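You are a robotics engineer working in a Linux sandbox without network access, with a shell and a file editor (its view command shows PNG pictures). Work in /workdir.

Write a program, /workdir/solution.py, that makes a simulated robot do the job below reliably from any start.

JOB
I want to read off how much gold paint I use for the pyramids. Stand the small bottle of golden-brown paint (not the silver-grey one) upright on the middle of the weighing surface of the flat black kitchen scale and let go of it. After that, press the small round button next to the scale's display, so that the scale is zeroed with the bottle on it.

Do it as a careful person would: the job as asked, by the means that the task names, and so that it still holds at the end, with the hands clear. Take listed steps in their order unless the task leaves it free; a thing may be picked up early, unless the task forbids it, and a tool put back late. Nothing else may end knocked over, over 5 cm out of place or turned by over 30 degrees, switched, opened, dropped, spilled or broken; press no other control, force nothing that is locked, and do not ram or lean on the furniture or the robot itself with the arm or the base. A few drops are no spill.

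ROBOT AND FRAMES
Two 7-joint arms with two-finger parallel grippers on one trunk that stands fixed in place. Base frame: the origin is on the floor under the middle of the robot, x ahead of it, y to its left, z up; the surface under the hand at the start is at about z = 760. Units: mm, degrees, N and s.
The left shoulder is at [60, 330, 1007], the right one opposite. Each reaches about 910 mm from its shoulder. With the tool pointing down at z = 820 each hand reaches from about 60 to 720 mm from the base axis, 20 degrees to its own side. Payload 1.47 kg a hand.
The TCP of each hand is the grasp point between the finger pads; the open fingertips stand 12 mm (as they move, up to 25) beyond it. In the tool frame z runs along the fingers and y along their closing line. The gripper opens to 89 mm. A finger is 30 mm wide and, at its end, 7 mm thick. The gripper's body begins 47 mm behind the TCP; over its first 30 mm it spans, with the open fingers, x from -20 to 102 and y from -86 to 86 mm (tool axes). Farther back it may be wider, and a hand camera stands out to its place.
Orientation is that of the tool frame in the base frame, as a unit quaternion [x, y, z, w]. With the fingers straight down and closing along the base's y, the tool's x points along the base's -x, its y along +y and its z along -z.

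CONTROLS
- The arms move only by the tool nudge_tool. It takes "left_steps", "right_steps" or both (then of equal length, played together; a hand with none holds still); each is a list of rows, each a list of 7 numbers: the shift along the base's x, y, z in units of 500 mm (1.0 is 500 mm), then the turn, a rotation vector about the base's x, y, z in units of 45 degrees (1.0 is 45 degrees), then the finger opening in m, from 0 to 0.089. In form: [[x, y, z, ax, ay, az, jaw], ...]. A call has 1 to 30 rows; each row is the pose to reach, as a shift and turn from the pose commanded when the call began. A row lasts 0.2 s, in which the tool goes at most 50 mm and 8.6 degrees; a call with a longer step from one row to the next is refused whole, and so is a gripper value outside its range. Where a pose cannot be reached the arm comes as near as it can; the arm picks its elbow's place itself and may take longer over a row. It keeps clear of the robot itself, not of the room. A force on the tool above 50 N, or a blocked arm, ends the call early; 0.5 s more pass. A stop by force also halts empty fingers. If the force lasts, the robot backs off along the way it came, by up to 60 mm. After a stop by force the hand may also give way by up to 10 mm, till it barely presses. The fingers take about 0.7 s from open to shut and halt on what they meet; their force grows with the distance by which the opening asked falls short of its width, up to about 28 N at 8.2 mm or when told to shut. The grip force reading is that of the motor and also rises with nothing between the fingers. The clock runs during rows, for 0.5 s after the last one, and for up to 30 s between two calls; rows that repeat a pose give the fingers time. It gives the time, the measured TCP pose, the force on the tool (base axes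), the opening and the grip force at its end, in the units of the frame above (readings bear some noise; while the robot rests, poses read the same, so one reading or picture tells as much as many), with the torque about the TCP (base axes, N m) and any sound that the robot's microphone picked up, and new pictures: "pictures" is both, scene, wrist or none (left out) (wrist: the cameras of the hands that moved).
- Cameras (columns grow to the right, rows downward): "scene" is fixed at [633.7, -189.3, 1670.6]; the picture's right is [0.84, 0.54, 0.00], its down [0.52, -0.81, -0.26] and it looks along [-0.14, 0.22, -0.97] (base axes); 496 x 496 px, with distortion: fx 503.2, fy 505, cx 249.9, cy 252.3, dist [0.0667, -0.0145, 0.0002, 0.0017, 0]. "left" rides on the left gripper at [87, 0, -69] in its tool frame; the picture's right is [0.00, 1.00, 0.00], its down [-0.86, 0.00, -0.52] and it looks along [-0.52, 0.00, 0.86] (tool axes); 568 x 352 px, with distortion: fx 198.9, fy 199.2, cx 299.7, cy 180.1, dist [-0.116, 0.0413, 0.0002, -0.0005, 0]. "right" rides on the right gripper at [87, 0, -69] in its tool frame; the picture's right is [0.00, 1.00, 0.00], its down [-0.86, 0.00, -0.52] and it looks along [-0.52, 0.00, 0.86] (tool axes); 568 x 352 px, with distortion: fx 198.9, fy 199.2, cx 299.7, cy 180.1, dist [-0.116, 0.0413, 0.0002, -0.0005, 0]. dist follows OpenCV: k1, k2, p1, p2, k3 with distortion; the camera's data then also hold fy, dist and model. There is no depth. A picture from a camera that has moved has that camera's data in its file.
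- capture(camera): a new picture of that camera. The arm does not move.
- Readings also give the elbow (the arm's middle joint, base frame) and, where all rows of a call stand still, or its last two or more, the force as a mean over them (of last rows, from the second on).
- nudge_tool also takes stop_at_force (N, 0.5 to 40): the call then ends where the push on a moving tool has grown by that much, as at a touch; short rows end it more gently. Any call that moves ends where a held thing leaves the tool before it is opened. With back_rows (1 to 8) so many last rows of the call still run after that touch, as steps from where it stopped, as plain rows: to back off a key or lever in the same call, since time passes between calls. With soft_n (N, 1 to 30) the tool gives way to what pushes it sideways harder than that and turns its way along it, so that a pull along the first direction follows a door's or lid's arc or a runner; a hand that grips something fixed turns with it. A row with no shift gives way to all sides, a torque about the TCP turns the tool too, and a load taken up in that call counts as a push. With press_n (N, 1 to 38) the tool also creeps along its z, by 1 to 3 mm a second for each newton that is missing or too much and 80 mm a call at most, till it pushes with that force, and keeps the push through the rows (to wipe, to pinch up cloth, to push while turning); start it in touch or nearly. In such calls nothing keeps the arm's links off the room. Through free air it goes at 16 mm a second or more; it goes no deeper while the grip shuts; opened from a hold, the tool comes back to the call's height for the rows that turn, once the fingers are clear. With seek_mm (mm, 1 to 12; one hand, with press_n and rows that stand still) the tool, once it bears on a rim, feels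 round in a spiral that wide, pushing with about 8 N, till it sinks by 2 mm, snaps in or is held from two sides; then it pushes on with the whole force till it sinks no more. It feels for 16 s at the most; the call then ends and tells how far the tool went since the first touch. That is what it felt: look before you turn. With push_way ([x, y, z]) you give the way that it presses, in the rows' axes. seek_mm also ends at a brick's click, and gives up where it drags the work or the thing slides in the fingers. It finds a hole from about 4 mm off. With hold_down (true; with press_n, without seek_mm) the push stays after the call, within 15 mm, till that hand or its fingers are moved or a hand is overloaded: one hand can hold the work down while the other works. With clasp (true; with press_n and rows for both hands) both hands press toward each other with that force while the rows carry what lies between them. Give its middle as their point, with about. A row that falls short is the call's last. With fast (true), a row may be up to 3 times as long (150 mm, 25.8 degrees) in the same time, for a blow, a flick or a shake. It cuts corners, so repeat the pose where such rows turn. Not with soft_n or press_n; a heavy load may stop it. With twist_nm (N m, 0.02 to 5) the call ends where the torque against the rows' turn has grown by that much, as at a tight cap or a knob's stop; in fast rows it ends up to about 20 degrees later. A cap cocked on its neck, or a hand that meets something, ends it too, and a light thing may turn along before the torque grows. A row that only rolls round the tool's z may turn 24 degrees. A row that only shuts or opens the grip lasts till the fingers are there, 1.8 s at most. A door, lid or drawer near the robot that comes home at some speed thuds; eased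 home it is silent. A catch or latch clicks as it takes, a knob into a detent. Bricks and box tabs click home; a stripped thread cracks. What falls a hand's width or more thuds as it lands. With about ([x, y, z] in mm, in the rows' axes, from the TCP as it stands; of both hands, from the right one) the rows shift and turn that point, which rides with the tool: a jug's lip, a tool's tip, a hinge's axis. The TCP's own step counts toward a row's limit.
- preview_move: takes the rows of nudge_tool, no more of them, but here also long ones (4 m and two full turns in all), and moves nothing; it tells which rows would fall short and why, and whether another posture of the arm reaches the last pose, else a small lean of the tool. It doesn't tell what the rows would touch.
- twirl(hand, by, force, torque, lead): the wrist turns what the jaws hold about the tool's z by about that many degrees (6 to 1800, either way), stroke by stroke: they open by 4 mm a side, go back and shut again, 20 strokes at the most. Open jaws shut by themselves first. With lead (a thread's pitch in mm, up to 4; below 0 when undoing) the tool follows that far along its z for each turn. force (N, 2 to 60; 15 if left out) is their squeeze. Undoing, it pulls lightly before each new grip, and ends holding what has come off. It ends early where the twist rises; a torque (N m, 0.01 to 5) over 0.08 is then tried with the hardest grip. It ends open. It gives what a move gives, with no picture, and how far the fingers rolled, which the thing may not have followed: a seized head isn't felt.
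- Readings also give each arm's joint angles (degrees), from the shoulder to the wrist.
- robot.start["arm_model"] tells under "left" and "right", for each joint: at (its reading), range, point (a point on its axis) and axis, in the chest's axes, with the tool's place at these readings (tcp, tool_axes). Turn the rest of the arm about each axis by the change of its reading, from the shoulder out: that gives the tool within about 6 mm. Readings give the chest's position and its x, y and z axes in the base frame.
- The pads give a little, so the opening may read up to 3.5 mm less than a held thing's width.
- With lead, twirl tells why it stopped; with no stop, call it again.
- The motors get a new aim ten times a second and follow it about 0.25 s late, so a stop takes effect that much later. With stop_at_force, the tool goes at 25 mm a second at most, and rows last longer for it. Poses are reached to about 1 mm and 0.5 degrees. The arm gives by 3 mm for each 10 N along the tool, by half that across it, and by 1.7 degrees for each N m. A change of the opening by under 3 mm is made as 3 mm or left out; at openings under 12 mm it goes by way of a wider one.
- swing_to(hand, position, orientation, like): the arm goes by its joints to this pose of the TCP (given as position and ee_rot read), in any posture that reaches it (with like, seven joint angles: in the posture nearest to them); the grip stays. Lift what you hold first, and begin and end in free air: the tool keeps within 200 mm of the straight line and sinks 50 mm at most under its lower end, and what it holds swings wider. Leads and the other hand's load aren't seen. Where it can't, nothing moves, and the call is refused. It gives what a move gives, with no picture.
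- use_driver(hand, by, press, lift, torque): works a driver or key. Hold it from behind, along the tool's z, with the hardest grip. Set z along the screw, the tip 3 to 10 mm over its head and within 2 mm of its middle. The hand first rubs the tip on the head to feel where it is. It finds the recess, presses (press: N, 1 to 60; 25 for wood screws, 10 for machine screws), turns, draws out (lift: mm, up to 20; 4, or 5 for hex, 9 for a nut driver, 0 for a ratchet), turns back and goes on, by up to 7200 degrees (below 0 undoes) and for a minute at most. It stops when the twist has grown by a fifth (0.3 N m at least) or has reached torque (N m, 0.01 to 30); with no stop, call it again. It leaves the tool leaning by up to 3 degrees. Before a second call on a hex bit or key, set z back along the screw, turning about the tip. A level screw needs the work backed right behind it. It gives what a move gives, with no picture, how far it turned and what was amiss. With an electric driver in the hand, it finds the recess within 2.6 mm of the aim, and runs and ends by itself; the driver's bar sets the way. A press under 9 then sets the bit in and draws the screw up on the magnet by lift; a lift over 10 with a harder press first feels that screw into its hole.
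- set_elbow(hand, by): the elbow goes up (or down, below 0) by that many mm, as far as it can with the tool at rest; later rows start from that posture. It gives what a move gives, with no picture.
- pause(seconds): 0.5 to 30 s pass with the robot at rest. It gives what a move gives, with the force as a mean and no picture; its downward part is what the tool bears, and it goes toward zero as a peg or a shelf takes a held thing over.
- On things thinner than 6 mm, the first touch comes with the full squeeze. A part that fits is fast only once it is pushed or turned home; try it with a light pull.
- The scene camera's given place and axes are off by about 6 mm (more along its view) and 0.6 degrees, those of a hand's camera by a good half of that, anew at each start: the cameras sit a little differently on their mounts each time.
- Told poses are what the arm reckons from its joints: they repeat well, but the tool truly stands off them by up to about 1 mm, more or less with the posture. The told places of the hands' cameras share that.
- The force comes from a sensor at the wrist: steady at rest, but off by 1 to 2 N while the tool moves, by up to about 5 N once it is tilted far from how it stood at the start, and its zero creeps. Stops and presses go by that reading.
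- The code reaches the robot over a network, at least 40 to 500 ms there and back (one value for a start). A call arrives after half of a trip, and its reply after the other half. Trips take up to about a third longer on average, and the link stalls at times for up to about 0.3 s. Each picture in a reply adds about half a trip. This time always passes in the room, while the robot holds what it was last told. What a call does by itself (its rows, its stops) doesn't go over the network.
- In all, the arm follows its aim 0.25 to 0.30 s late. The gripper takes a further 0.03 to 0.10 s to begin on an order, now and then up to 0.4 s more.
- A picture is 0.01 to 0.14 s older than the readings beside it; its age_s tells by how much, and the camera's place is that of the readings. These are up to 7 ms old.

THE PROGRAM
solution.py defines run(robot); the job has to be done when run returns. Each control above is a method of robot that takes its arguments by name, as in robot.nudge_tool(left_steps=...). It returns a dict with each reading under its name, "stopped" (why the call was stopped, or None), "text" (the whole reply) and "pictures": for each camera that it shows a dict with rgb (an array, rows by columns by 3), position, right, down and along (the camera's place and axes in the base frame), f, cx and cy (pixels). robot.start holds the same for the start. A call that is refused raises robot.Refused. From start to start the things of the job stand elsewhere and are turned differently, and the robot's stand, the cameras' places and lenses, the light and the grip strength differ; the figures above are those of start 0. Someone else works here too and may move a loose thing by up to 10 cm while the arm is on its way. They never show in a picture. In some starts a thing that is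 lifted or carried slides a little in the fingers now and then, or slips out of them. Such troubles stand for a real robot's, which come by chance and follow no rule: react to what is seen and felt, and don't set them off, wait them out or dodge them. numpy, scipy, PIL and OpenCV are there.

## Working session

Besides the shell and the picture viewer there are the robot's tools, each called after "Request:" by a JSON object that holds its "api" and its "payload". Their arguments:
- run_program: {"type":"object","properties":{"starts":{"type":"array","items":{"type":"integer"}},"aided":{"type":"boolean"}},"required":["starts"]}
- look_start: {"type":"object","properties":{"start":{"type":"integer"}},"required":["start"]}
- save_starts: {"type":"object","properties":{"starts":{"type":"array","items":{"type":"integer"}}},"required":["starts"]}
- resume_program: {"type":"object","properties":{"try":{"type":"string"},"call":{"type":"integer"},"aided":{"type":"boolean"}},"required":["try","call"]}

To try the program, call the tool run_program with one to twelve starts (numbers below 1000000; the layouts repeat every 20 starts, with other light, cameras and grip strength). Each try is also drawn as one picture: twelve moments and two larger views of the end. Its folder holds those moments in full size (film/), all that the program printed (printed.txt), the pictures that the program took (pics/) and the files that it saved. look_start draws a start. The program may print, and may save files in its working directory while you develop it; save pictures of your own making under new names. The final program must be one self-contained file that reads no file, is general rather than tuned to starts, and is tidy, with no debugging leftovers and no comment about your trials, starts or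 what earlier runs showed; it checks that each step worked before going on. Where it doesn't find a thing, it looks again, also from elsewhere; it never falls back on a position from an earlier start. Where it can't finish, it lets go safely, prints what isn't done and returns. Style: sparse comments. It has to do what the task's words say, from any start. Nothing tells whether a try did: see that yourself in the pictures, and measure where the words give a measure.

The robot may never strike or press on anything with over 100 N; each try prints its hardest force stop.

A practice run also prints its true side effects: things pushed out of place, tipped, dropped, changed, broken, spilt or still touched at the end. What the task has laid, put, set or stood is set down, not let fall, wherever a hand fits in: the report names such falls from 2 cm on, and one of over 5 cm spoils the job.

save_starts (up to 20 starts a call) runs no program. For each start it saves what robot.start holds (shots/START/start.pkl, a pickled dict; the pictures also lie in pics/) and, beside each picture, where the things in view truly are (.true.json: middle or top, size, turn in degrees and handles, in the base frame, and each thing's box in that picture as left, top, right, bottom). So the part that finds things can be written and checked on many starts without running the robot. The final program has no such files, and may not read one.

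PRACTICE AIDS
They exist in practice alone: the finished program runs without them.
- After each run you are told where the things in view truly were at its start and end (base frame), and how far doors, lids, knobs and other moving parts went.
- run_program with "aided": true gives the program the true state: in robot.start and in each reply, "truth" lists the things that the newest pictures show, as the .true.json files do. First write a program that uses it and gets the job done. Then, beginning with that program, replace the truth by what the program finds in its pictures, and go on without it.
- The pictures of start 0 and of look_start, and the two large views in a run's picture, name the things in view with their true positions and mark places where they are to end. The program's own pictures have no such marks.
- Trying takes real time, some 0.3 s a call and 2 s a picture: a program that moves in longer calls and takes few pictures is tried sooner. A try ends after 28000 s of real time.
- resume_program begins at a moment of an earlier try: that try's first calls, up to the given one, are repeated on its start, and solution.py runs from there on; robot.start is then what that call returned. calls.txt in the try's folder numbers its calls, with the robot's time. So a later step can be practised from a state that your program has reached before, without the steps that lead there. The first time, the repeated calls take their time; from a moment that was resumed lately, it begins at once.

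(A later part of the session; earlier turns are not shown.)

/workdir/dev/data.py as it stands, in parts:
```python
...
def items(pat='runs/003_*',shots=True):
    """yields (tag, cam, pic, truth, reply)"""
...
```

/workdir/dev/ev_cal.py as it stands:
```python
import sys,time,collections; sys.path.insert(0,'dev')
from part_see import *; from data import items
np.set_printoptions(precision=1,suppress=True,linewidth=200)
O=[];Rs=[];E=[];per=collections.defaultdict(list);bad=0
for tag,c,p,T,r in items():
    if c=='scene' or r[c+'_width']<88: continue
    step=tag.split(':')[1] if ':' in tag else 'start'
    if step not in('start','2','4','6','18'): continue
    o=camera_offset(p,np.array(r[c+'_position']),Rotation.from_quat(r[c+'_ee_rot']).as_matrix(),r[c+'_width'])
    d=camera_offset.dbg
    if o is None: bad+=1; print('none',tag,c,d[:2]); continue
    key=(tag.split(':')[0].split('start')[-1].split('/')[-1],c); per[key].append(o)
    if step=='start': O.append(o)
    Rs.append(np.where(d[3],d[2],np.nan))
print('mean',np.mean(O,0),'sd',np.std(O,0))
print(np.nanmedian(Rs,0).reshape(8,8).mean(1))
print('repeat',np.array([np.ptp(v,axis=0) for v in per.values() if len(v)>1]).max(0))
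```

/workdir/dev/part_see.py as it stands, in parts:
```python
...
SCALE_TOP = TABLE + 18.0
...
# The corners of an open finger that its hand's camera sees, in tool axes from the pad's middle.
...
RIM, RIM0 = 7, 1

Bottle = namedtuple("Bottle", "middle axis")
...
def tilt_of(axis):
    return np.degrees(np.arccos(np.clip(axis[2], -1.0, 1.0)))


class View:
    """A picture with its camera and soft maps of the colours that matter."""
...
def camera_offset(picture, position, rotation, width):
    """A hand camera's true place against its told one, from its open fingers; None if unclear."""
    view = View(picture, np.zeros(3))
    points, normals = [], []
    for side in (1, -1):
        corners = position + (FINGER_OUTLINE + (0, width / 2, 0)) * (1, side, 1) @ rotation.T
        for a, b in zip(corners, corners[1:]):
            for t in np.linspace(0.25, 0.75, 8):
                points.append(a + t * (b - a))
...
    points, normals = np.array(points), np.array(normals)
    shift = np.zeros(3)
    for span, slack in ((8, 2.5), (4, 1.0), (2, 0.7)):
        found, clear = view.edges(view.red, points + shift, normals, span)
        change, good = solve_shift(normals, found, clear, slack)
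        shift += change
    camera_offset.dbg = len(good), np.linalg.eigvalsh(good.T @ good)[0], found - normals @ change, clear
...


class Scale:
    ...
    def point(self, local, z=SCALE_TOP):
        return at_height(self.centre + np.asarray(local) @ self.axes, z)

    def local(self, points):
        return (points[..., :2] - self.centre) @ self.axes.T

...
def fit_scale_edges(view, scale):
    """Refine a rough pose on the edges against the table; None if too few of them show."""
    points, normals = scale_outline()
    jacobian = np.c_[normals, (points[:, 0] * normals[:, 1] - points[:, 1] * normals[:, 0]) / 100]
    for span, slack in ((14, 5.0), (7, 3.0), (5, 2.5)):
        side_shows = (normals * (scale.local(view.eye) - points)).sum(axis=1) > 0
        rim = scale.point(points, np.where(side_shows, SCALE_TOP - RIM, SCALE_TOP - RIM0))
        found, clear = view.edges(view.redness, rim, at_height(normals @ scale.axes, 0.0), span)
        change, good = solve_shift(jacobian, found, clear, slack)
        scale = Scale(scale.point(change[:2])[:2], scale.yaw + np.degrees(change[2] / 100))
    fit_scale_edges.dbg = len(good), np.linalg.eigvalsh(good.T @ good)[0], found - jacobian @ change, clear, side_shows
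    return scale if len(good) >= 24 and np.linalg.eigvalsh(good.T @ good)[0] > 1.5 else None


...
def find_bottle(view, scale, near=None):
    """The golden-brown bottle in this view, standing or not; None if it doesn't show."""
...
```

```bash
cd /workdir; python3 - <<'E'
s=open('dev/part_see.py').read()
s=s.replace("[(15, 7, -20), (15, 7, 12), (15, 0, 12), (-15, 0, 12), (-15, 0, -20)], float)","[(15, 8, -20), (15, 7.5, 12), (15, 0.5, 12), (-15, 0.5, 12), (-15, 0.5, -20)])")
s=s.replace("len(good) >= 0.7 * len(points)","len(good) >= 0.62 * len(points)")
open('dev/part_see.py','w').write(s)
E
python3 dev/ev_cal.py 2>&1 | tail -6
cat > dev/ev_scale.py <<'E'
import sys,time,collections; sys.path.insert(0,'dev')
import part_see
from part_see import *; from data import items
G=collections.defaultdict(list); cal={}
np.set_printoptions(precision=1,suppress=True,linewidth=200)
res=[]
for tag,c,p,T,r in items():
    if c=='scene': continue
    t=T['kitchen scale']; true=Scale(t['centre'][:2],t['yaw']+90)
    step=tag.split(':')[1] if ':' in tag else 'start'; key=(tag.split(':')[0],c)
    if key not in cal and r[c+'_width']>88:
        o=camera_offset(p,np.array(r[c+'_position']),Rotation.from_quat(r[c+'_ee_rot']).as_matrix(),r[c+'_width'])
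        if o is not None: cal[key]=o
    if key not in cal: continue
    if step!='start' and (any(k in tag for k in ('t9:','t18:','t19:')) or step not in ('2','4','11','12','13','14','16','17','18','20')): continue
    v=View(p,cal[key]); s=fit_scale_edges(v,Scale(true.centre+[4,-5],2))
    d=fit_scale_edges.dbg
    G[step].append((tag,None if s is None else np.r_[s.centre-true.centre,s.yaw-true.yaw],d[:2]))
    if s is not None and step in('2','11','4','18'): 
        ok=d[3]&(abs(d[2])<5); res.append((step in('2','11'),np.median(d[2][ok&d[4]]) if (ok&d[4]).any() else 0,np.median(d[2][ok&~d[4]])))
for k,v in G.items():
    e=np.array([x[1] for x in v if x[1] is not None]); d=np.array([x[2] for x in v])
    print(k,len(e),'/',len(v),*(['mean',e.mean(0),'sd',e.std(0),'max',np.abs(e).max(0)] if len(e) else []),'dbg min',d.min(0))
res=np.array(res); print(res[res[:,0]==1].mean(0),res[res[:,0]==0].mean(0))
E
python3 dev/ev_scale.py 2>&1 | tail -14
```

```text
mean [ 0.3 -0.3 -0.4] sd [2.2 2.6 4.2]
[ 0.4 -0.1  0.2 -0.   0.3 -0.2  0.2 -0. ]
repeat [1.8 1.7 1.3]
start 80 / 80 mean [-0.5 -1.   0. ] sd [1.9 1.8 0.5] max [7.7 6.3 1.5] dbg min [46.   8.7]
2 7 / 7 mean [-0.2 -0.3 -0.1] sd [1.4 3.3 0.3] max [2.6 7.7 0.4] dbg min [55.  11.6]
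4 7 / 7 mean [ 1.3  0.5 -0.1] sd [1.1 0.8 0.2] max [2.9 1.7 0.3] dbg min [94.  20.6]
11 7 / 7 mean [-0.3 -0.7 -0.3] sd [1.5 3.4 0.4] max [2.7 6.9 0.9] dbg min [50.  10.3]
12 7 / 7 mean [ 0.3  0.2 -0.1] sd [0.6 0.9 0.2] max [1.1 1.5 0.3] dbg min [42.   3.2]
13 7 / 7 mean [-0.2  0.3 -0.1] sd [1.4 1.8 0.8] max [2.7 4.4 2.1] dbg min [43.  5.]
14 7 / 7 mean [ 0.2  0.2 -0.1] sd [0.6 0.3 0.3] max [1.2 0.7 0.4] dbg min [46.   3.9]
16 7 / 7 mean [0.8 0.1 0.1] sd [0.7 0.5 0.2] max [1.6 0.8 0.4] dbg min [64.  10.3]
17 7 / 7 mean [-0.3  0.4 -0.2] sd [1.5 1.9 0.8] max [2.6 4.7 2. ] dbg min [42.   3.1]
18 7 / 7 mean [ 1.3  0.4 -0.1] sd [1.  0.7 0.2] max [2.5 1.2 0.3] dbg min [94.  20.6]
20 7 / 7 mean [ 0.9 -1.8 -0.4] sd [1.  1.1 0.2] max [2.7 3.8 0.7] dbg min [57.  12.8]
[ 1.  -1.4 -1.6] [ 0.   0.  -0.6]
```

```bash
cd /workdir; python3 - <<'E'
s=open('dev/part_see.py').read()
s=s.replace("RIM, RIM0 = 7, 1\n","")
s=s.replace('''        side_shows = (normals * (scale.local(view.eye) - points)).sum(axis=1) > 0
        rim = scale.point(points, np.where(side_shows, SCALE_TOP - RIM, SCALE_TOP - RIM0))
''','''        rim = scale.point(points, SCALE_TOP - 4)
''')
s=s.replace("found - jacobian @ change, clear, side_shows","found - jacobian @ change, clear, (normals * (scale.local(view.eye) - points)).sum(axis=1) > 0")
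open('dev/part_see.py','w').write(s)
E
python3 dev/ev_scale.py 2>&1 | tail -14
cat > dev/ev_bottle.py <<'E'
import sys,time,collections; sys.path.insert(0,'dev')
from part_see import *; from data import items
G=collections.defaultdict(list); cal={}
np.set_printoptions(precision=2,suppress=True,linewidth=200)
t0=time.time();n=0;worst=[]
for tag,c,p,T,r in items():
    t=T['kitchen scale']; true=Scale(t['centre'][:2],t['yaw']+90)
    step=tag.split(':')[1] if ':' in tag else 'start'; key=(tag.split(':')[0],c)
    if c!='scene' and key not in cal and r[c+'_width']>88:
        o=camera_offset(p,np.array(r[c+'_position']),Rotation.from_quat(r[c+'_ee_rot']).as_matrix(),r[c+'_width'])
        if o is not None: cal[key]=o
    if step!='start' and (any(k in tag for k in ('t9:','t18:','t19:')) or step not in ('2','4','6','7','8','16','17','18','20')): continue
    if step=='start' and c!='scene' and int(tag.split('/')[1])>=10: continue
    v=View(p,cal.get(key,np.zeros(3))); b=find_bottle(v,true); n+=1
    B=np.array(T['gold paint bottle']['centre'])-[0,0,2]
    e=None if b is None else np.r_[b.middle-B,tilt_of(b.axis)]
    own=[d for d in find_bottle.dbg if np.linalg.norm(d[0]-B[:2])<45]
    if e is not None and (np.linalg.norm(e[:2])>(30 if c=='scene' else 10) or e[3]>0): print('BAD',tag,c,e,own)
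    G[step,'scene' if c=='scene' else 'hand'].append((tag,e,own[0][2] if own else np.full(3,np.nan)))
    for d in find_bottle.dbg:
        if np.linalg.norm(d[0]-B[:2])>70:
            for sh in (d[2],d[-1]): worst.append(((sh-[.55,.55,.5]).min(),tag,c,d[0]-true.centre,sh))
for k,v in G.items():
    e=np.array([x[1] for x in v if x[1] is not None]); d=np.array([x[2] for x in v])
    print(k,len(e),'/',len(v),*(['mean',e.mean(0)[:2],'sd',e.std(0)[:2]] if len(e) else []),'shares min',np.nanmin(d,0),'med',np.nanmedian(d,0))
for w in sorted(worst,key=lambda w:-w[0])[:8]: print(w[1:])
print((time.time()-t0)/n)
E
python3 dev/ev_bottle.py 2>&1 | tail -40 | cut -c1-250
```

```text
start 80 / 80 mean [-0.7 -1.2 -0.1] sd [1.9 1.8 0.3] max [6.9 8.2 1. ] dbg min [68.  12.4]
2 7 / 7 mean [ 1.1 -1.  -0.1] sd [1.4 1.7 0.2] max [3.8 3.2 0.3] dbg min [65.  14.2]
4 7 / 7 mean [ 1.8  0.3 -0. ] sd [1.1 1.  0.2] max [3.4 1.8 0.3] dbg min [95. 21.]
11 7 / 7 mean [ 1.  -1.1 -0. ] sd [1.4 1.5 0.1] max [3.9 3.4 0.2] dbg min [67.  15.7]
12 7 / 7 mean [ 2.  -0.6  0.1] sd [0.6 0.9 0.3] max [2.8 1.9 0.7] dbg min [42.   3.2]
13 7 / 7 mean [ 1.1 -1.9 -0.2] sd [1.4 1.6 0.2] max [3.9 4.1 0.4] dbg min [67.   8.7]
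14 7 / 7 mean [ 2.2 -0.7  0.1] sd [0.6 1.  0.2] max [3.1 1.5 0.5] dbg min [46.   3.9]
16 7 / 7 mean [ 1.9 -0.3 -0.1] sd [0.9 1.1 0.2] max [3.5 1.5 0.3] dbg min [63.  10.1]
17 7 / 7 mean [ 1.  -2.  -0.2] sd [1.4 1.5 0.2] max [3.9 4.  0.5] dbg min [60.   6.4]
18 7 / 7 mean [ 1.7  0.2 -0.1] sd [1.  0.9 0.2] max [2.9 1.6 0.3] dbg min [94.  20.6]
20 7 / 7 mean [-0.  -0.3 -0.1] sd [1.1 1.1 0.2] max [1.7 2.3 0.4] dbg min [59.  12.8]
[1.  0.6 0.6] [0.  0.  0.3]
BAD shots/1 left [239.5  482.5  -11.93 105.49] []
BAD shots/4 right [417.5  452.     7.58  45.34] []
BAD shots/6 right [328.5  409.5  -10.62  86.45] []
BAD shots/6 left [289.   378.   -10.83  86.8 ] [[array([836., 110.]), 4163, array([0.91, 0.59, 0.71]), 5, 4152, array([0.91, 0.6 , 0.71])]]
BAD shots/8 right [343.5  474.5    2.06  63.69] [[array([844.,   6.]), -83, array([ 0.18,  0.98, -0.01]), 72, 1282, array([0.32, 1.  , 0.35])]]
BAD 003_start1:2 right [274.   475.   -11.79 106.67] []
BAD 003_start12:2 right [414.   411.   -10.43 109.27] []
BAD 003_start12:17 right [ -7.   -42.    -8.71 111.72] [[array([572., -18.]), 4208, array([0.93, 0.54, 0.72]), 112, 4669, array([0.78, 0.99, 0.79])]]
BAD 003_start16:2 right [427.5  350.   -11.81 106.95] []
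BAD 003_start17:2 left [-27.    29.5    7.72  44.4 ] []
BAD 003_start17:20 right [-36.5  -20.5    5.31  55.  ] [[array([576.,  14.]), 2519, array([0.57, 0.76, 0.43]), 55, 3364, array([0.76, 0.98, 0.7 ])]]
BAD 003_start2:16 scene [ 4.5   2.5  -0.98 69.91] [[array([580., 294.]), 2664, array([0.99, 0.64, 0.73]), 70, 3925, array([0.79, 0.99, 0.67])]]
BAD 003_start4:2 right [417.5  416.   -10.83 108.72] [[array([748.,  70.]), 3887, array([0.91, 0.62, 0.66]), 14, 3796, array([0.88, 0.73, 0.65])]]
BAD 003_start4:17 right [596.   455.5  -28.5  109.14] [[array([584.,  50.]), 4031, array([0.94, 0.61, 0.69]), 109, 4315, array([0.66, 1.  , 0.73])]]
BAD 003_start7:17 right [-20.5  -21.5  -10.78 108.83] [[array([580.,   2.]), 3734, array([0.96, 0.45, 0.64]), 109, 4660, array([0.78, 1.  , 0.79])]]
('start', 'scene') 39 / 40 mean [-2.58 -1.78] sd [8.36 6.33] shares min [0.89 0.53 0.59] med [0.94 0.74 0.71]
('start', 'hand') 10 / 20 mean [163.75 217.2 ] sd [165.25 223.87] shares min [ 0.18  0.08 -0.01] med [0.9  0.6  0.68]
('2', 'hand') 5 / 7 mean [301.2 336.3] sd [173.58 158.42] shares min [0.91 0.45 0.66] med [0.94 0.54 0.71]
('4', 'hand') 6 / 7 mean [ 4.67 -0.5 ] sd [2.54 0.96] shares min [0.87 0.1  0.62] med [0.9  0.7  0.76]
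('6', 'hand') 7 / 7 mean [ 2.57 -0.14] sd [0.62 0.95] shares min [0.9  0.79 0.72] med [0.93 0.81 0.79]
('7', 'hand') 7 / 7 mean [ 2.07 -0.43] sd [1.27 1.12] shares min [0.93 0.84 0.79] med [0.95 0.87 0.81]
('8', 'hand') 2 / 7 mean [ 0.75 -0.75] sd [0.25 0.25] shares min [0.5  1.   0.77] med [0.7  1.   0.85]
('16', 'scene') 5 / 7 mean [ 3.5 -2.5] sd [4.57 5.14] shares min [0.96 0.64 0.73] med [0.97 0.84 0.84]
('16', 'hand') 7 / 7 mean [0.43 0.21] sd [1.12 1.13] shares min [0.96 0.83 0.81] med [0.98 0.87 0.87]
('17', 'hand') 5 / 7 mean [113.1  78.4] sd [241.55 189.22] shares min [0.93 0.45 0.64] med [0.94 0.54 0.72]
('18', 'hand') 7 / 7 mean [ 4.21 -0.43] sd [0.65 1.76] shares min [0.94 0.94 0.92] med [0.96 0.96 0.93]
('20', 'hand') 7 / 7 mean [-5.14 -4.  ] sd [12.93  6.77] shares min [0.57 0.76 0.43] med [0.93 0.91 0.85]
('shots/1', 'left', array([596., 466.]), array([0.93, 0.92, 0.89]))
('shots/1', 'left', array([520., 438.]), array([0.9 , 0.91, 0.89]))
('003_start4:2', 'right', array([636., 492.]), array([0.84, 0.81, 0.78]))
('003_start4:17', 'right', array([636., 488.]), array([0.82, 0.79, 0.77]))
('003_start12:2', 'right', array([636., 510.]), array([0.83, 0.72, 0.77]))
('003_start12:17', 'right', array([636., 510.]), array([0.84, 0.72, 0.76]))
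('003_start1:2', 'right', array([636., 502.]), array([0.87, 0.7 , 0.81]))
('003_start4:2', 'right', array([552., 416.]), array([0.79, 0.7 , 0.73]))
1.6342219884579
```

```bash
cd /workdir && ls -la . dev runs && cat dev/part_see.py
```

```text
.:
total 36
drwxr-xr-x  7 agent agent 4096 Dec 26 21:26 .
drwxr-xr-x 22 root  root  4096 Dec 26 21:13 ..
drwxr-xr-x  2 agent agent 4096 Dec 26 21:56 dev
drwxr-xr-x  2 agent agent 4096 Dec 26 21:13 pics
drwxr-xr-x 13 agent agent 4096 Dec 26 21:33 runs
drwxr-xr-x 42 agent agent 4096 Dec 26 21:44 shots
-rw-r--r--  1 agent agent 4440 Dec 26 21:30 solution.py
drwxr-xr-x  3 agent agent 4096 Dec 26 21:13 start0

dev:
total 25180
drwxr-xr-x 2 agent agent    4096 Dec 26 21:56 .
drwxr-xr-x 7 agent agent    4096 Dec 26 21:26 ..
-rw-r--r-- 1 agent agent    2944 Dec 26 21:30 aided.py
-rw-r--r-- 1 agent agent    2011 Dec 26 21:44 col.py
-rw-r--r-- 1 agent agent 1720839 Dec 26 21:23 crop.png
-rw-r--r-- 1 agent agent     686 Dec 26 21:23 crop.py
-rw-r--r-- 1 agent agent     835 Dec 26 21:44 data.py
-rw-r--r-- 1 agent agent    1816 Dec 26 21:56 ev_bottle.py
-rw-r--r-- 1 agent agent     937 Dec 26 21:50 ev_cal.py
-rw-r--r-- 1 agent agent    1504 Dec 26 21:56 ev_scale.py
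-rw-r--r-- 1 agent agent    1606 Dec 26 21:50 fing.py
-rw-r--r-- 1 agent agent     666 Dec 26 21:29 geo.py
-rw-r--r-- 1 agent agent    2228 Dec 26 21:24 kin.py
-rw-r--r-- 1 agent agent    1521 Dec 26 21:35 logwrap.py
-rw-r--r-- 1 agent agent 2769378 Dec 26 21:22 m_left0.png
-rw-r--r-- 1 agent agent 2393077 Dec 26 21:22 m_left1.png
-rw-r--r-- 1 agent agent 2469713 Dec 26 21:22 m_right0.png
-rw-r--r-- 1 agent agent 2353764 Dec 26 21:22 m_right1.png
-rw-r--r-- 1 agent agent 3280340 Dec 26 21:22 m_scene0.png
-rw-r--r-- 1 agent agent 3373538 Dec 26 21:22 m_scene1.png
-rw-r--r-- 1 agent agent     701 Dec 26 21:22 mont.py
-rw-r--r-- 1 agent agent   14523 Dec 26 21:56 part_see.py
-rw-r--r-- 1 agent agent 2408515 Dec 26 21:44 sheet.png
-rw-r--r-- 1 agent agent     631 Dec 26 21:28 sheet.py
-rw-r--r-- 1 agent agent 3541407 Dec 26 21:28 sheet1.png
-rw-r--r-- 1 agent agent     717 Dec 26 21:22 tr.py
-rw-r--r-- 1 agent agent 1366176 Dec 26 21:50 z.png
-rw-r--r-- 1 agent agent    1263 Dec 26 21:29 z.py

runs:
total 52
drwxr-xr-x 13 agent agent 4096 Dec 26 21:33 .
drwxr-xr-x  7 agent agent 4096 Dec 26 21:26 ..
drwxr-xr-x  4 agent agent 4096 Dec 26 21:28 002_start0
drwxr-xr-x  4 agent agent 4096 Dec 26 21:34 003_start1
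drwxr-xr-x  4 agent agent 4096 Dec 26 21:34 003_start12
drwxr-xr-x  4 agent agent 4096 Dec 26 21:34 003_start16
drwxr-xr-x  4 agent agent 4096 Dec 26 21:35 003_start17
drwxr-xr-x  4 agent agent 4096 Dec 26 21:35 003_start18
drwxr-xr-x  4 agent agent 4096 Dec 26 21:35 003_start19
drwxr-xr-x  4 agent agent 4096 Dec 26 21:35 003_start2
drwxr-xr-x  4 agent agent 4096 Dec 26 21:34 003_start4
drwxr-xr-x  4 agent agent 4096 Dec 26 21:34 003_start7
drwxr-xr-x  4 agent agent 4096 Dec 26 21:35 003_start9
"""Stand the gold paint bottle on the middle of the kitchen scale, then zero the scale."""
from collections import namedtuple
from itertools import product

import cv2
import numpy as np
from scipy.ndimage import map_coordinates
from scipy.spatial.transform import Rotation

UP = np.array([0.0, 0.0, 1.0])
TABLE = 760.0

# The scale in its own frame: x from the display toward the far end, y to the left.
SCALE_HALF = np.array([110.0, 85.0])
SCALE_CORNER = 20.0
SCALE_TOP = TABLE + 18.0
PAN = (18.0, 0.0)
BUTTON = (-86.0, -55.0)
BUTTON_TOP = SCALE_TOP + 3.0
DISPLAY = (-86.0, 0.0)
DISPLAY_HALF = np.array([13.0, 31.0])

# The bottle's outline as (radius, height), from the middle of its foot to that of its cap.
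PROFILE = np.array([(0, 0), (30, 0), (32, 3), (32, 52), (30, 61), (25.5, 69), (18.5, 78),
                    (18.5, 99), (0, 99)], float)
BODY_WIDTH = 64.0
LABEL_TOP = 42.0
CAP_BOTTOM = 79.0
MIDDLE = 45.0

# The corners of an open finger that its hand's camera sees, in tool axes from the pad's middle.
FINGER_OUTLINE = np.array([(15, 8, -20), (15, 7.5, 12), (15, 0.5, 12), (-15, 0.5, 12), (-15, 0.5, -20)])

Bottle = namedtuple("Bottle", "middle axis")


def unit(v):
    return v / np.linalg.norm(v, axis=-1, keepdims=True)


def ramp(x, zero, one):
    return np.clip((x - zero) / (one - zero), 0.0, 1.0)


def grid(*axes):
    return np.array(list(product(*axes)), float)


def at_height(xy, z):
    xy = np.asarray(xy, float)
    return np.concatenate([xy, np.broadcast_to(z, xy.shape[:-1])[..., None]], axis=-1)


def tilt_of(axis):
    return np.degrees(np.arccos(np.clip(axis[2], -1.0, 1.0)))


class View:
    """A picture with its camera and soft maps of the colours that matter."""

    def __init__(self, picture, offset):
        self.camera = picture
        self.axes = np.array([picture[k] for k in ("right", "down", "along")], float)
        self.eye = picture["position"] + offset @ self.axes
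        rgb = cv2.GaussianBlur(np.asarray(picture["rgb"], np.float32), (0, 0), 0.6)
        hue, sat, val = cv2.split(cv2.cvtColor(rgb, cv2.COLOR_RGB2HSV))
        vivid = (sat > 0.55) & (val > 80)
        hue = (hue + 180) % 360 - 180
        hue -= np.median(hue[vivid]) if vivid.any() else 0.0
        self.grey = rgb.mean(axis=2)
        self.red = rgb[..., 0]
        self.redness = rgb[..., 0] - rgb[..., 1]
        self.table = ramp(np.abs(hue), 9, 4) * ramp(sat * val, 25, 45)
        self.amber = ramp(hue, 4, 9) * ramp(hue, 36, 30) * ramp(sat, 0.32, 0.47) * ramp(val, 20, 32)
        self.black = ramp(val, 115, 80) * ramp(sat * val, 45, 28) * (1 - self.amber)
        self.pale = ramp(val, 70, 100) * ramp(self.redness, 25, 10)

    def project(self, points):
        c = self.camera
        x, y, z = np.moveaxis((points - self.eye) @ self.axes.T, -1, 0)
        z = np.maximum(z, 1e-3)
        x, y = x / z, y / z
        k1, k2, p1, p2, k3 = c["dist"]
        r2 = x * x + y * y
        gain = 1 + r2 * (k1 + r2 * (k2 + r2 * k3))
        col = c["cx"] + c["f"] * (x * gain + 2 * p1 * x * y + p2 * (r2 + 2 * x * x))
        row = c["cy"] + c["fy"] * (y * gain + 2 * p2 * x * y + p1 * (r2 + 2 * y * y))
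        return np.clip([row, col], -1e4, 1e4)

    def sample(self, image, points, outside=0.0):
        return map_coordinates(image, self.project(points), order=1, cval=outside)

    def from_above(self, image, z, cell):
        """The image laid flat on the level z, with the base xy of each cell."""
        xy = np.stack(np.meshgrid(np.arange(220, 1200, cell), np.arange(-750, 850, cell),
                                  indexing="ij"), axis=-1).astype(float)
        return self.sample(image, at_height(xy, z)), xy

    def edges(self, image, points, normals, span):
        """How far along its normal the image rises most near each point, and if it clearly does."""
        pixel = np.linalg.norm(points - self.eye, axis=1).mean() / self.camera["f"]
        half = int(np.ceil(max(1.0, 1.7 * pixel) / 0.25))
        count = int(span / 0.25) + half
        offsets = 0.25 * np.arange(-count, count + 1)
        lines = self.sample(image, points[:, None] + offsets[:, None] * normals[:, None], np.nan)
        inside, outside = lines[:, :-2 * half], lines[:, 2 * half:]
        rise = np.nan_to_num(outside - inside) * (inside < 0.7 * outside)
        return offsets[half:-half][rise.argmax(axis=1)], rise.max(axis=1) > 25


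def solve_shift(jacobian, found, clear, slack):
    """Robust least squares: the change that explains the offsets, and the rows that agree."""
    change = np.zeros(jacobian.shape[1])
    for soft in slack * np.array([4, 3, 2, 1.5, 1, 1, 1, 1]):
        weight = clear / (1 + ((found - jacobian @ change) / soft) ** 2) ** 2
        normal = jacobian.T @ (jacobian * weight[:, None]) + 0.05 * np.eye(len(change))
        change = np.linalg.solve(normal, jacobian.T @ (weight * found))
    return change, jacobian[clear & (np.abs(found - jacobian @ change) < slack)]


def camera_offset(picture, position, rotation, width):
    """A hand camera's true place against its told one, from its open fingers; None if unclear."""
    view = View(picture, np.zeros(3))
    points, normals = [], []
    for side in (1, -1):
        corners = position + (FINGER_OUTLINE + (0, width / 2, 0)) * (1, side, 1) @ rotation.T
        for a, b in zip(corners, corners[1:]):
            for t in np.linspace(0.25, 0.75, 8):
                points.append(a + t * (b - a))
                normals.append(side * unit(np.cross(a - view.eye, b - a)))
    points, normals = np.array(points), np.array(normals)
    shift = np.zeros(3)
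    for span, slack in ((8, 2.5), (4, 1.0), (2, 0.7)):
        found, clear = view.edges(view.red, points + shift, normals, span)
        change, good = solve_shift(normals, found, clear, slack)
        shift += change
    camera_offset.dbg = len(good), np.linalg.eigvalsh(good.T @ good)[0], found - normals @ change, clear
    return view.axes @ -shift if len(good) >= 0.62 * len(points) else None


class Scale:
    def __init__(self, centre, yaw):
        self.centre = np.asarray(centre, float)
        self.yaw = yaw
        c, s = np.cos(np.radians(yaw)), np.sin(np.radians(yaw))
        self.axes = np.array([[c, s], [-s, c]])

    def point(self, local, z=SCALE_TOP):
        return at_height(self.centre + np.asarray(local) @ self.axes, z)

    def local(self, points):
        return (points[..., :2] - self.centre) @ self.axes.T

    def beyond(self, points):
        """How far the points lie outside the scale's outline; negative within it."""
        d = np.abs(self.local(points)) - (SCALE_HALF - SCALE_CORNER)
        return (np.linalg.norm(np.maximum(d, 0), axis=-1) + np.minimum(d.max(axis=-1), 0)
                - SCALE_CORNER)

    def ground(self, points):
        return np.where(self.beyond(points) < 0, SCALE_TOP, TABLE)

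    def shift_from(self, other):
        marks = [PAN, BUTTON]
        return np.linalg.norm(self.point(marks) - other.point(marks), axis=1).max()


def scale_outline():
    inner = SCALE_HALF - SCALE_CORNER
    points, normals = [], []
    for side in (1, -1):
        for t in np.linspace(-1, 1, 24):
            points += [(side * SCALE_HALF[0], t * inner[1]), (t * inner[0], side * SCALE_HALF[1])]
            normals += [(side, 0), (0, side)]
    return np.array(points), np.array(normals, float)


def fit_scale_edges(view, scale):
    """Refine a rough pose on the edges against the table; None if too few of them show."""
    points, normals = scale_outline()
    jacobian = np.c_[normals, (points[:, 0] * normals[:, 1] - points[:, 1] * normals[:, 0]) / 100]
    for span, slack in ((14, 5.0), (7, 3.0), (5, 2.5)):
        rim = scale.point(points, SCALE_TOP - 4)
        found, clear = view.edges(view.redness, rim, at_height(normals @ scale.axes, 0.0), span)
        change, good = solve_shift(jacobian, found, clear, slack)
        scale = Scale(scale.point(change[:2])[:2], scale.yaw + np.degrees(change[2] / 100))
    fit_scale_edges.dbg = len(good), np.linalg.eigvalsh(good.T @ good)[0], found - jacobian @ change, clear, (normals * (scale.local(view.eye) - points)).sum(axis=1) > 0
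    return scale if len(good) >= 24 and np.linalg.eigvalsh(good.T @ good)[0] > 1.5 else None


def find_scale(view, last=None):
    """The scale in this view, or None. Given its last pose, its display may be hidden."""
    cell = 5.0
    body, xy = view.from_above(view.black - view.table, SCALE_TOP, cell)
    table, _ = view.from_above(view.table, SCALE_TOP, cell)
    pale, _ = view.from_above(view.pale, SCALE_TOP, cell)
    span = np.arange(-33, 34) * cell
    patch = np.stack(np.meshgrid(span, span, indexing="ij"), axis=-1)
    allowed = True if last is None else np.linalg.norm(xy - last.centre, axis=-1) < 160
    best = (-np.inf, None, None)
    for yaw in np.arange(-180, 180, 5) if last is None else last.yaw + np.arange(-60, 61, 5):
        model = Scale((0, 0), yaw)
        beyond = model.beyond(patch)
        display = (np.abs(model.local(patch) - DISPLAY) < DISPLAY_HALF).all(axis=-1)
        parts = [cv2.filter2D(image, -1, (mask / mask.sum()).astype(np.float32),
                              borderType=cv2.BORDER_CONSTANT)
                 for image, mask in ((body, (beyond < 0) & ~display),
                                     (table, (beyond > 2) & (beyond < 24)), (pale, display))]
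        score = np.where(allowed, parts[0] + parts[1] + 0.3 * parts[2], -np.inf)
        i = np.unravel_index(score.argmax(), score.shape)
        if score[i] > best[0]:
            best = (score[i], Scale(xy[i], yaw), [part[i] for part in parts])
    _, scale, (dark, framed, lit) = best
    find_scale.dbg = np.round([dark, framed, lit], 2)
    if dark < 0.35 or framed < 0.3 or (last is None and lit < 0.4):
        return None
    return fit_scale_edges(view, scale)


def bottle_surface(spacing):
    """Points spread evenly over the bottle, from its middle, with their normals and areas."""
    rows = []
    for (r0, h0), (r1, h1) in zip(PROFILE, PROFILE[1:]):
        length = np.hypot(r1 - r0, h1 - h0)
        rings = int(np.ceil(length / spacing))
        out, up = (h1 - h0) / length, (r0 - r1) / length
        for t in (np.arange(rings) + 0.5) / rings:
            r, h = r0 + t * (r1 - r0), h0 + t * (h1 - h0)
            count = int(np.ceil(2 * np.pi * r / spacing))
            for a in (np.arange(count) + len(rows) * 0.382 % 1) * 2 * np.pi / count:
                c, s = np.cos(a), np.sin(a)
                rows.append((r * c, r * s, h - MIDDLE, out * c, out * s, up,
                             2 * np.pi * r / count * length / rings))
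    rows = np.array(rows)
    return rows[:, :3], rows[:, 3:6], rows[:, 6]


ROUGH_SURFACE = bottle_surface(13.0)
FINE_SURFACE = bottle_surface(4.5)


def match_bottle(view, scale, poses, surface):
    """Rate poses (x, y, lean about x, lean about y) of a bottle that rests on table or scale."""
    local, normals, areas = surface
    frames = Rotation.from_rotvec(at_height(poses[:, 2:], 0.0), degrees=True).as_matrix()
    middles = at_height(poses[:, :2], 0.0)
    points = middles[:, None] + local @ frames.transpose(0, 2, 1)
    middles[:, 2] = (scale.ground(points) - points[..., 2]).max(axis=1)
    points[..., 2] += middles[:, 2:]

    sight = (view.eye - middles)[:, None] @ frames - local
    distance = np.linalg.norm(sight, axis=-1)
    weight = areas * np.maximum((sight * normals).sum(axis=-1), 0) / distance ** 3
    height = local[:, 2] + MIDDLE
    cap = height > CAP_BOTTOM - 1
    # The cap hides part of the shoulder; from below, the body hides the cap.
    for radius, level, hidden in ((18.5, 99, ~cap), (18.5, 88, ~cap), (32, 52, cap)):
        along = (level - height) / (sight[..., 2] + 1e-6)
        miss = np.linalg.norm(local[:, :2] + along[..., None] * sight[..., :2], axis=-1)
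        weight *= np.where(hidden & (along > 0), ramp(miss, radius - 1.5, radius + 1.5), 1)

    pixels = view.project(points)
    amber, black, table = (map_coordinates(image, pixels, order=1)
                           for image in (view.amber, view.black, view.table))
    agree = np.where(cap, 1.5 * black - 0.5 - 0.5 * amber, 1.5 * amber - 0.5) - 0.5 * table

    def share(values, part):
        return (weight * values * part).sum(axis=1) / ((weight * part).sum(axis=1) + 1e-12)

    shoulder = ~cap & (height > LABEL_TOP)
    shares = np.c_[share(amber, shoulder), share(black, cap), share(agree, True)]
    score = (weight * agree).sum(axis=1) * np.median(distance) ** 2
    return score, shares, middles, frames[:, :, 2]


def fit_bottle(view, scale, seed, leans):
    """The best pose round the seed, with its score and the shares of it that look right."""
    steps = np.arange(-24, 25, 8)
    poses = np.array([(*(seed + d), *lean) for d in grid(steps, steps) for lean in leans])
    pose = poses[match_bottle(view, scale, poses, ROUGH_SURFACE)[0].argmax()]
    turns = (-2, 0, 2) if len(leans) > 1 else (0,)
    moves = grid((-1, 0, 1), (-1, 0, 1), turns, turns)
    for size in (5, 4, 3, 2, 1.5, 1, 0.5):
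        poses = pose + size * moves
        score, shares, middles, axes = match_bottle(view, scale, poses, FINE_SURFACE)
        i = score.argmax()
        pose = poses[i]
    return Bottle(middles[i], axes[i]), score[i], shares[i]


def find_bottle(view, scale, near=None):
    """The golden-brown bottle in this view, standing or not; None if it doesn't show."""
    amber, xy = view.from_above(view.amber * ramp(view.grey, 170, 130), TABLE + 55, 4.0)
    amber = cv2.GaussianBlur(amber, (0, 0), 4.5)
    peaks = (amber == cv2.dilate(amber, np.ones((15, 15)))) & (amber > 0.25)
    if near is not None:
        peaks &= np.linalg.norm(xy - near[:2], axis=-1) < 170
    turns = np.radians(np.arange(0, 360, 24))
    leans = [(lean * np.cos(a), lean * np.sin(a)) for lean in (25, 90) for a in turns]
    found = []
    find_bottle.dbg = []
    for seed in xy[peaks][np.argsort(-amber[peaks])][:6]:
        bottle, score, shares = fit_bottle(view, scale, seed, [(0, 0)])
        dbg = [seed, round(score), shares.round(2)]
        if shares[2] < 0.85:
            other = fit_bottle(view, scale, seed, leans)
            dbg += [round(tilt_of(other[0].axis)), round(other[1]), other[2].round(2)]
            if tilt_of(other[0].axis) > 12 and other[1] > 1.1 * score:
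                bottle, score, shares = other
        find_bottle.dbg.append(dbg)
        if (shares > (0.55, 0.55, 0.5)).all():
            found.append((score, bottle))
    return max(found, key=lambda f: f[0])[1] if found else None
```

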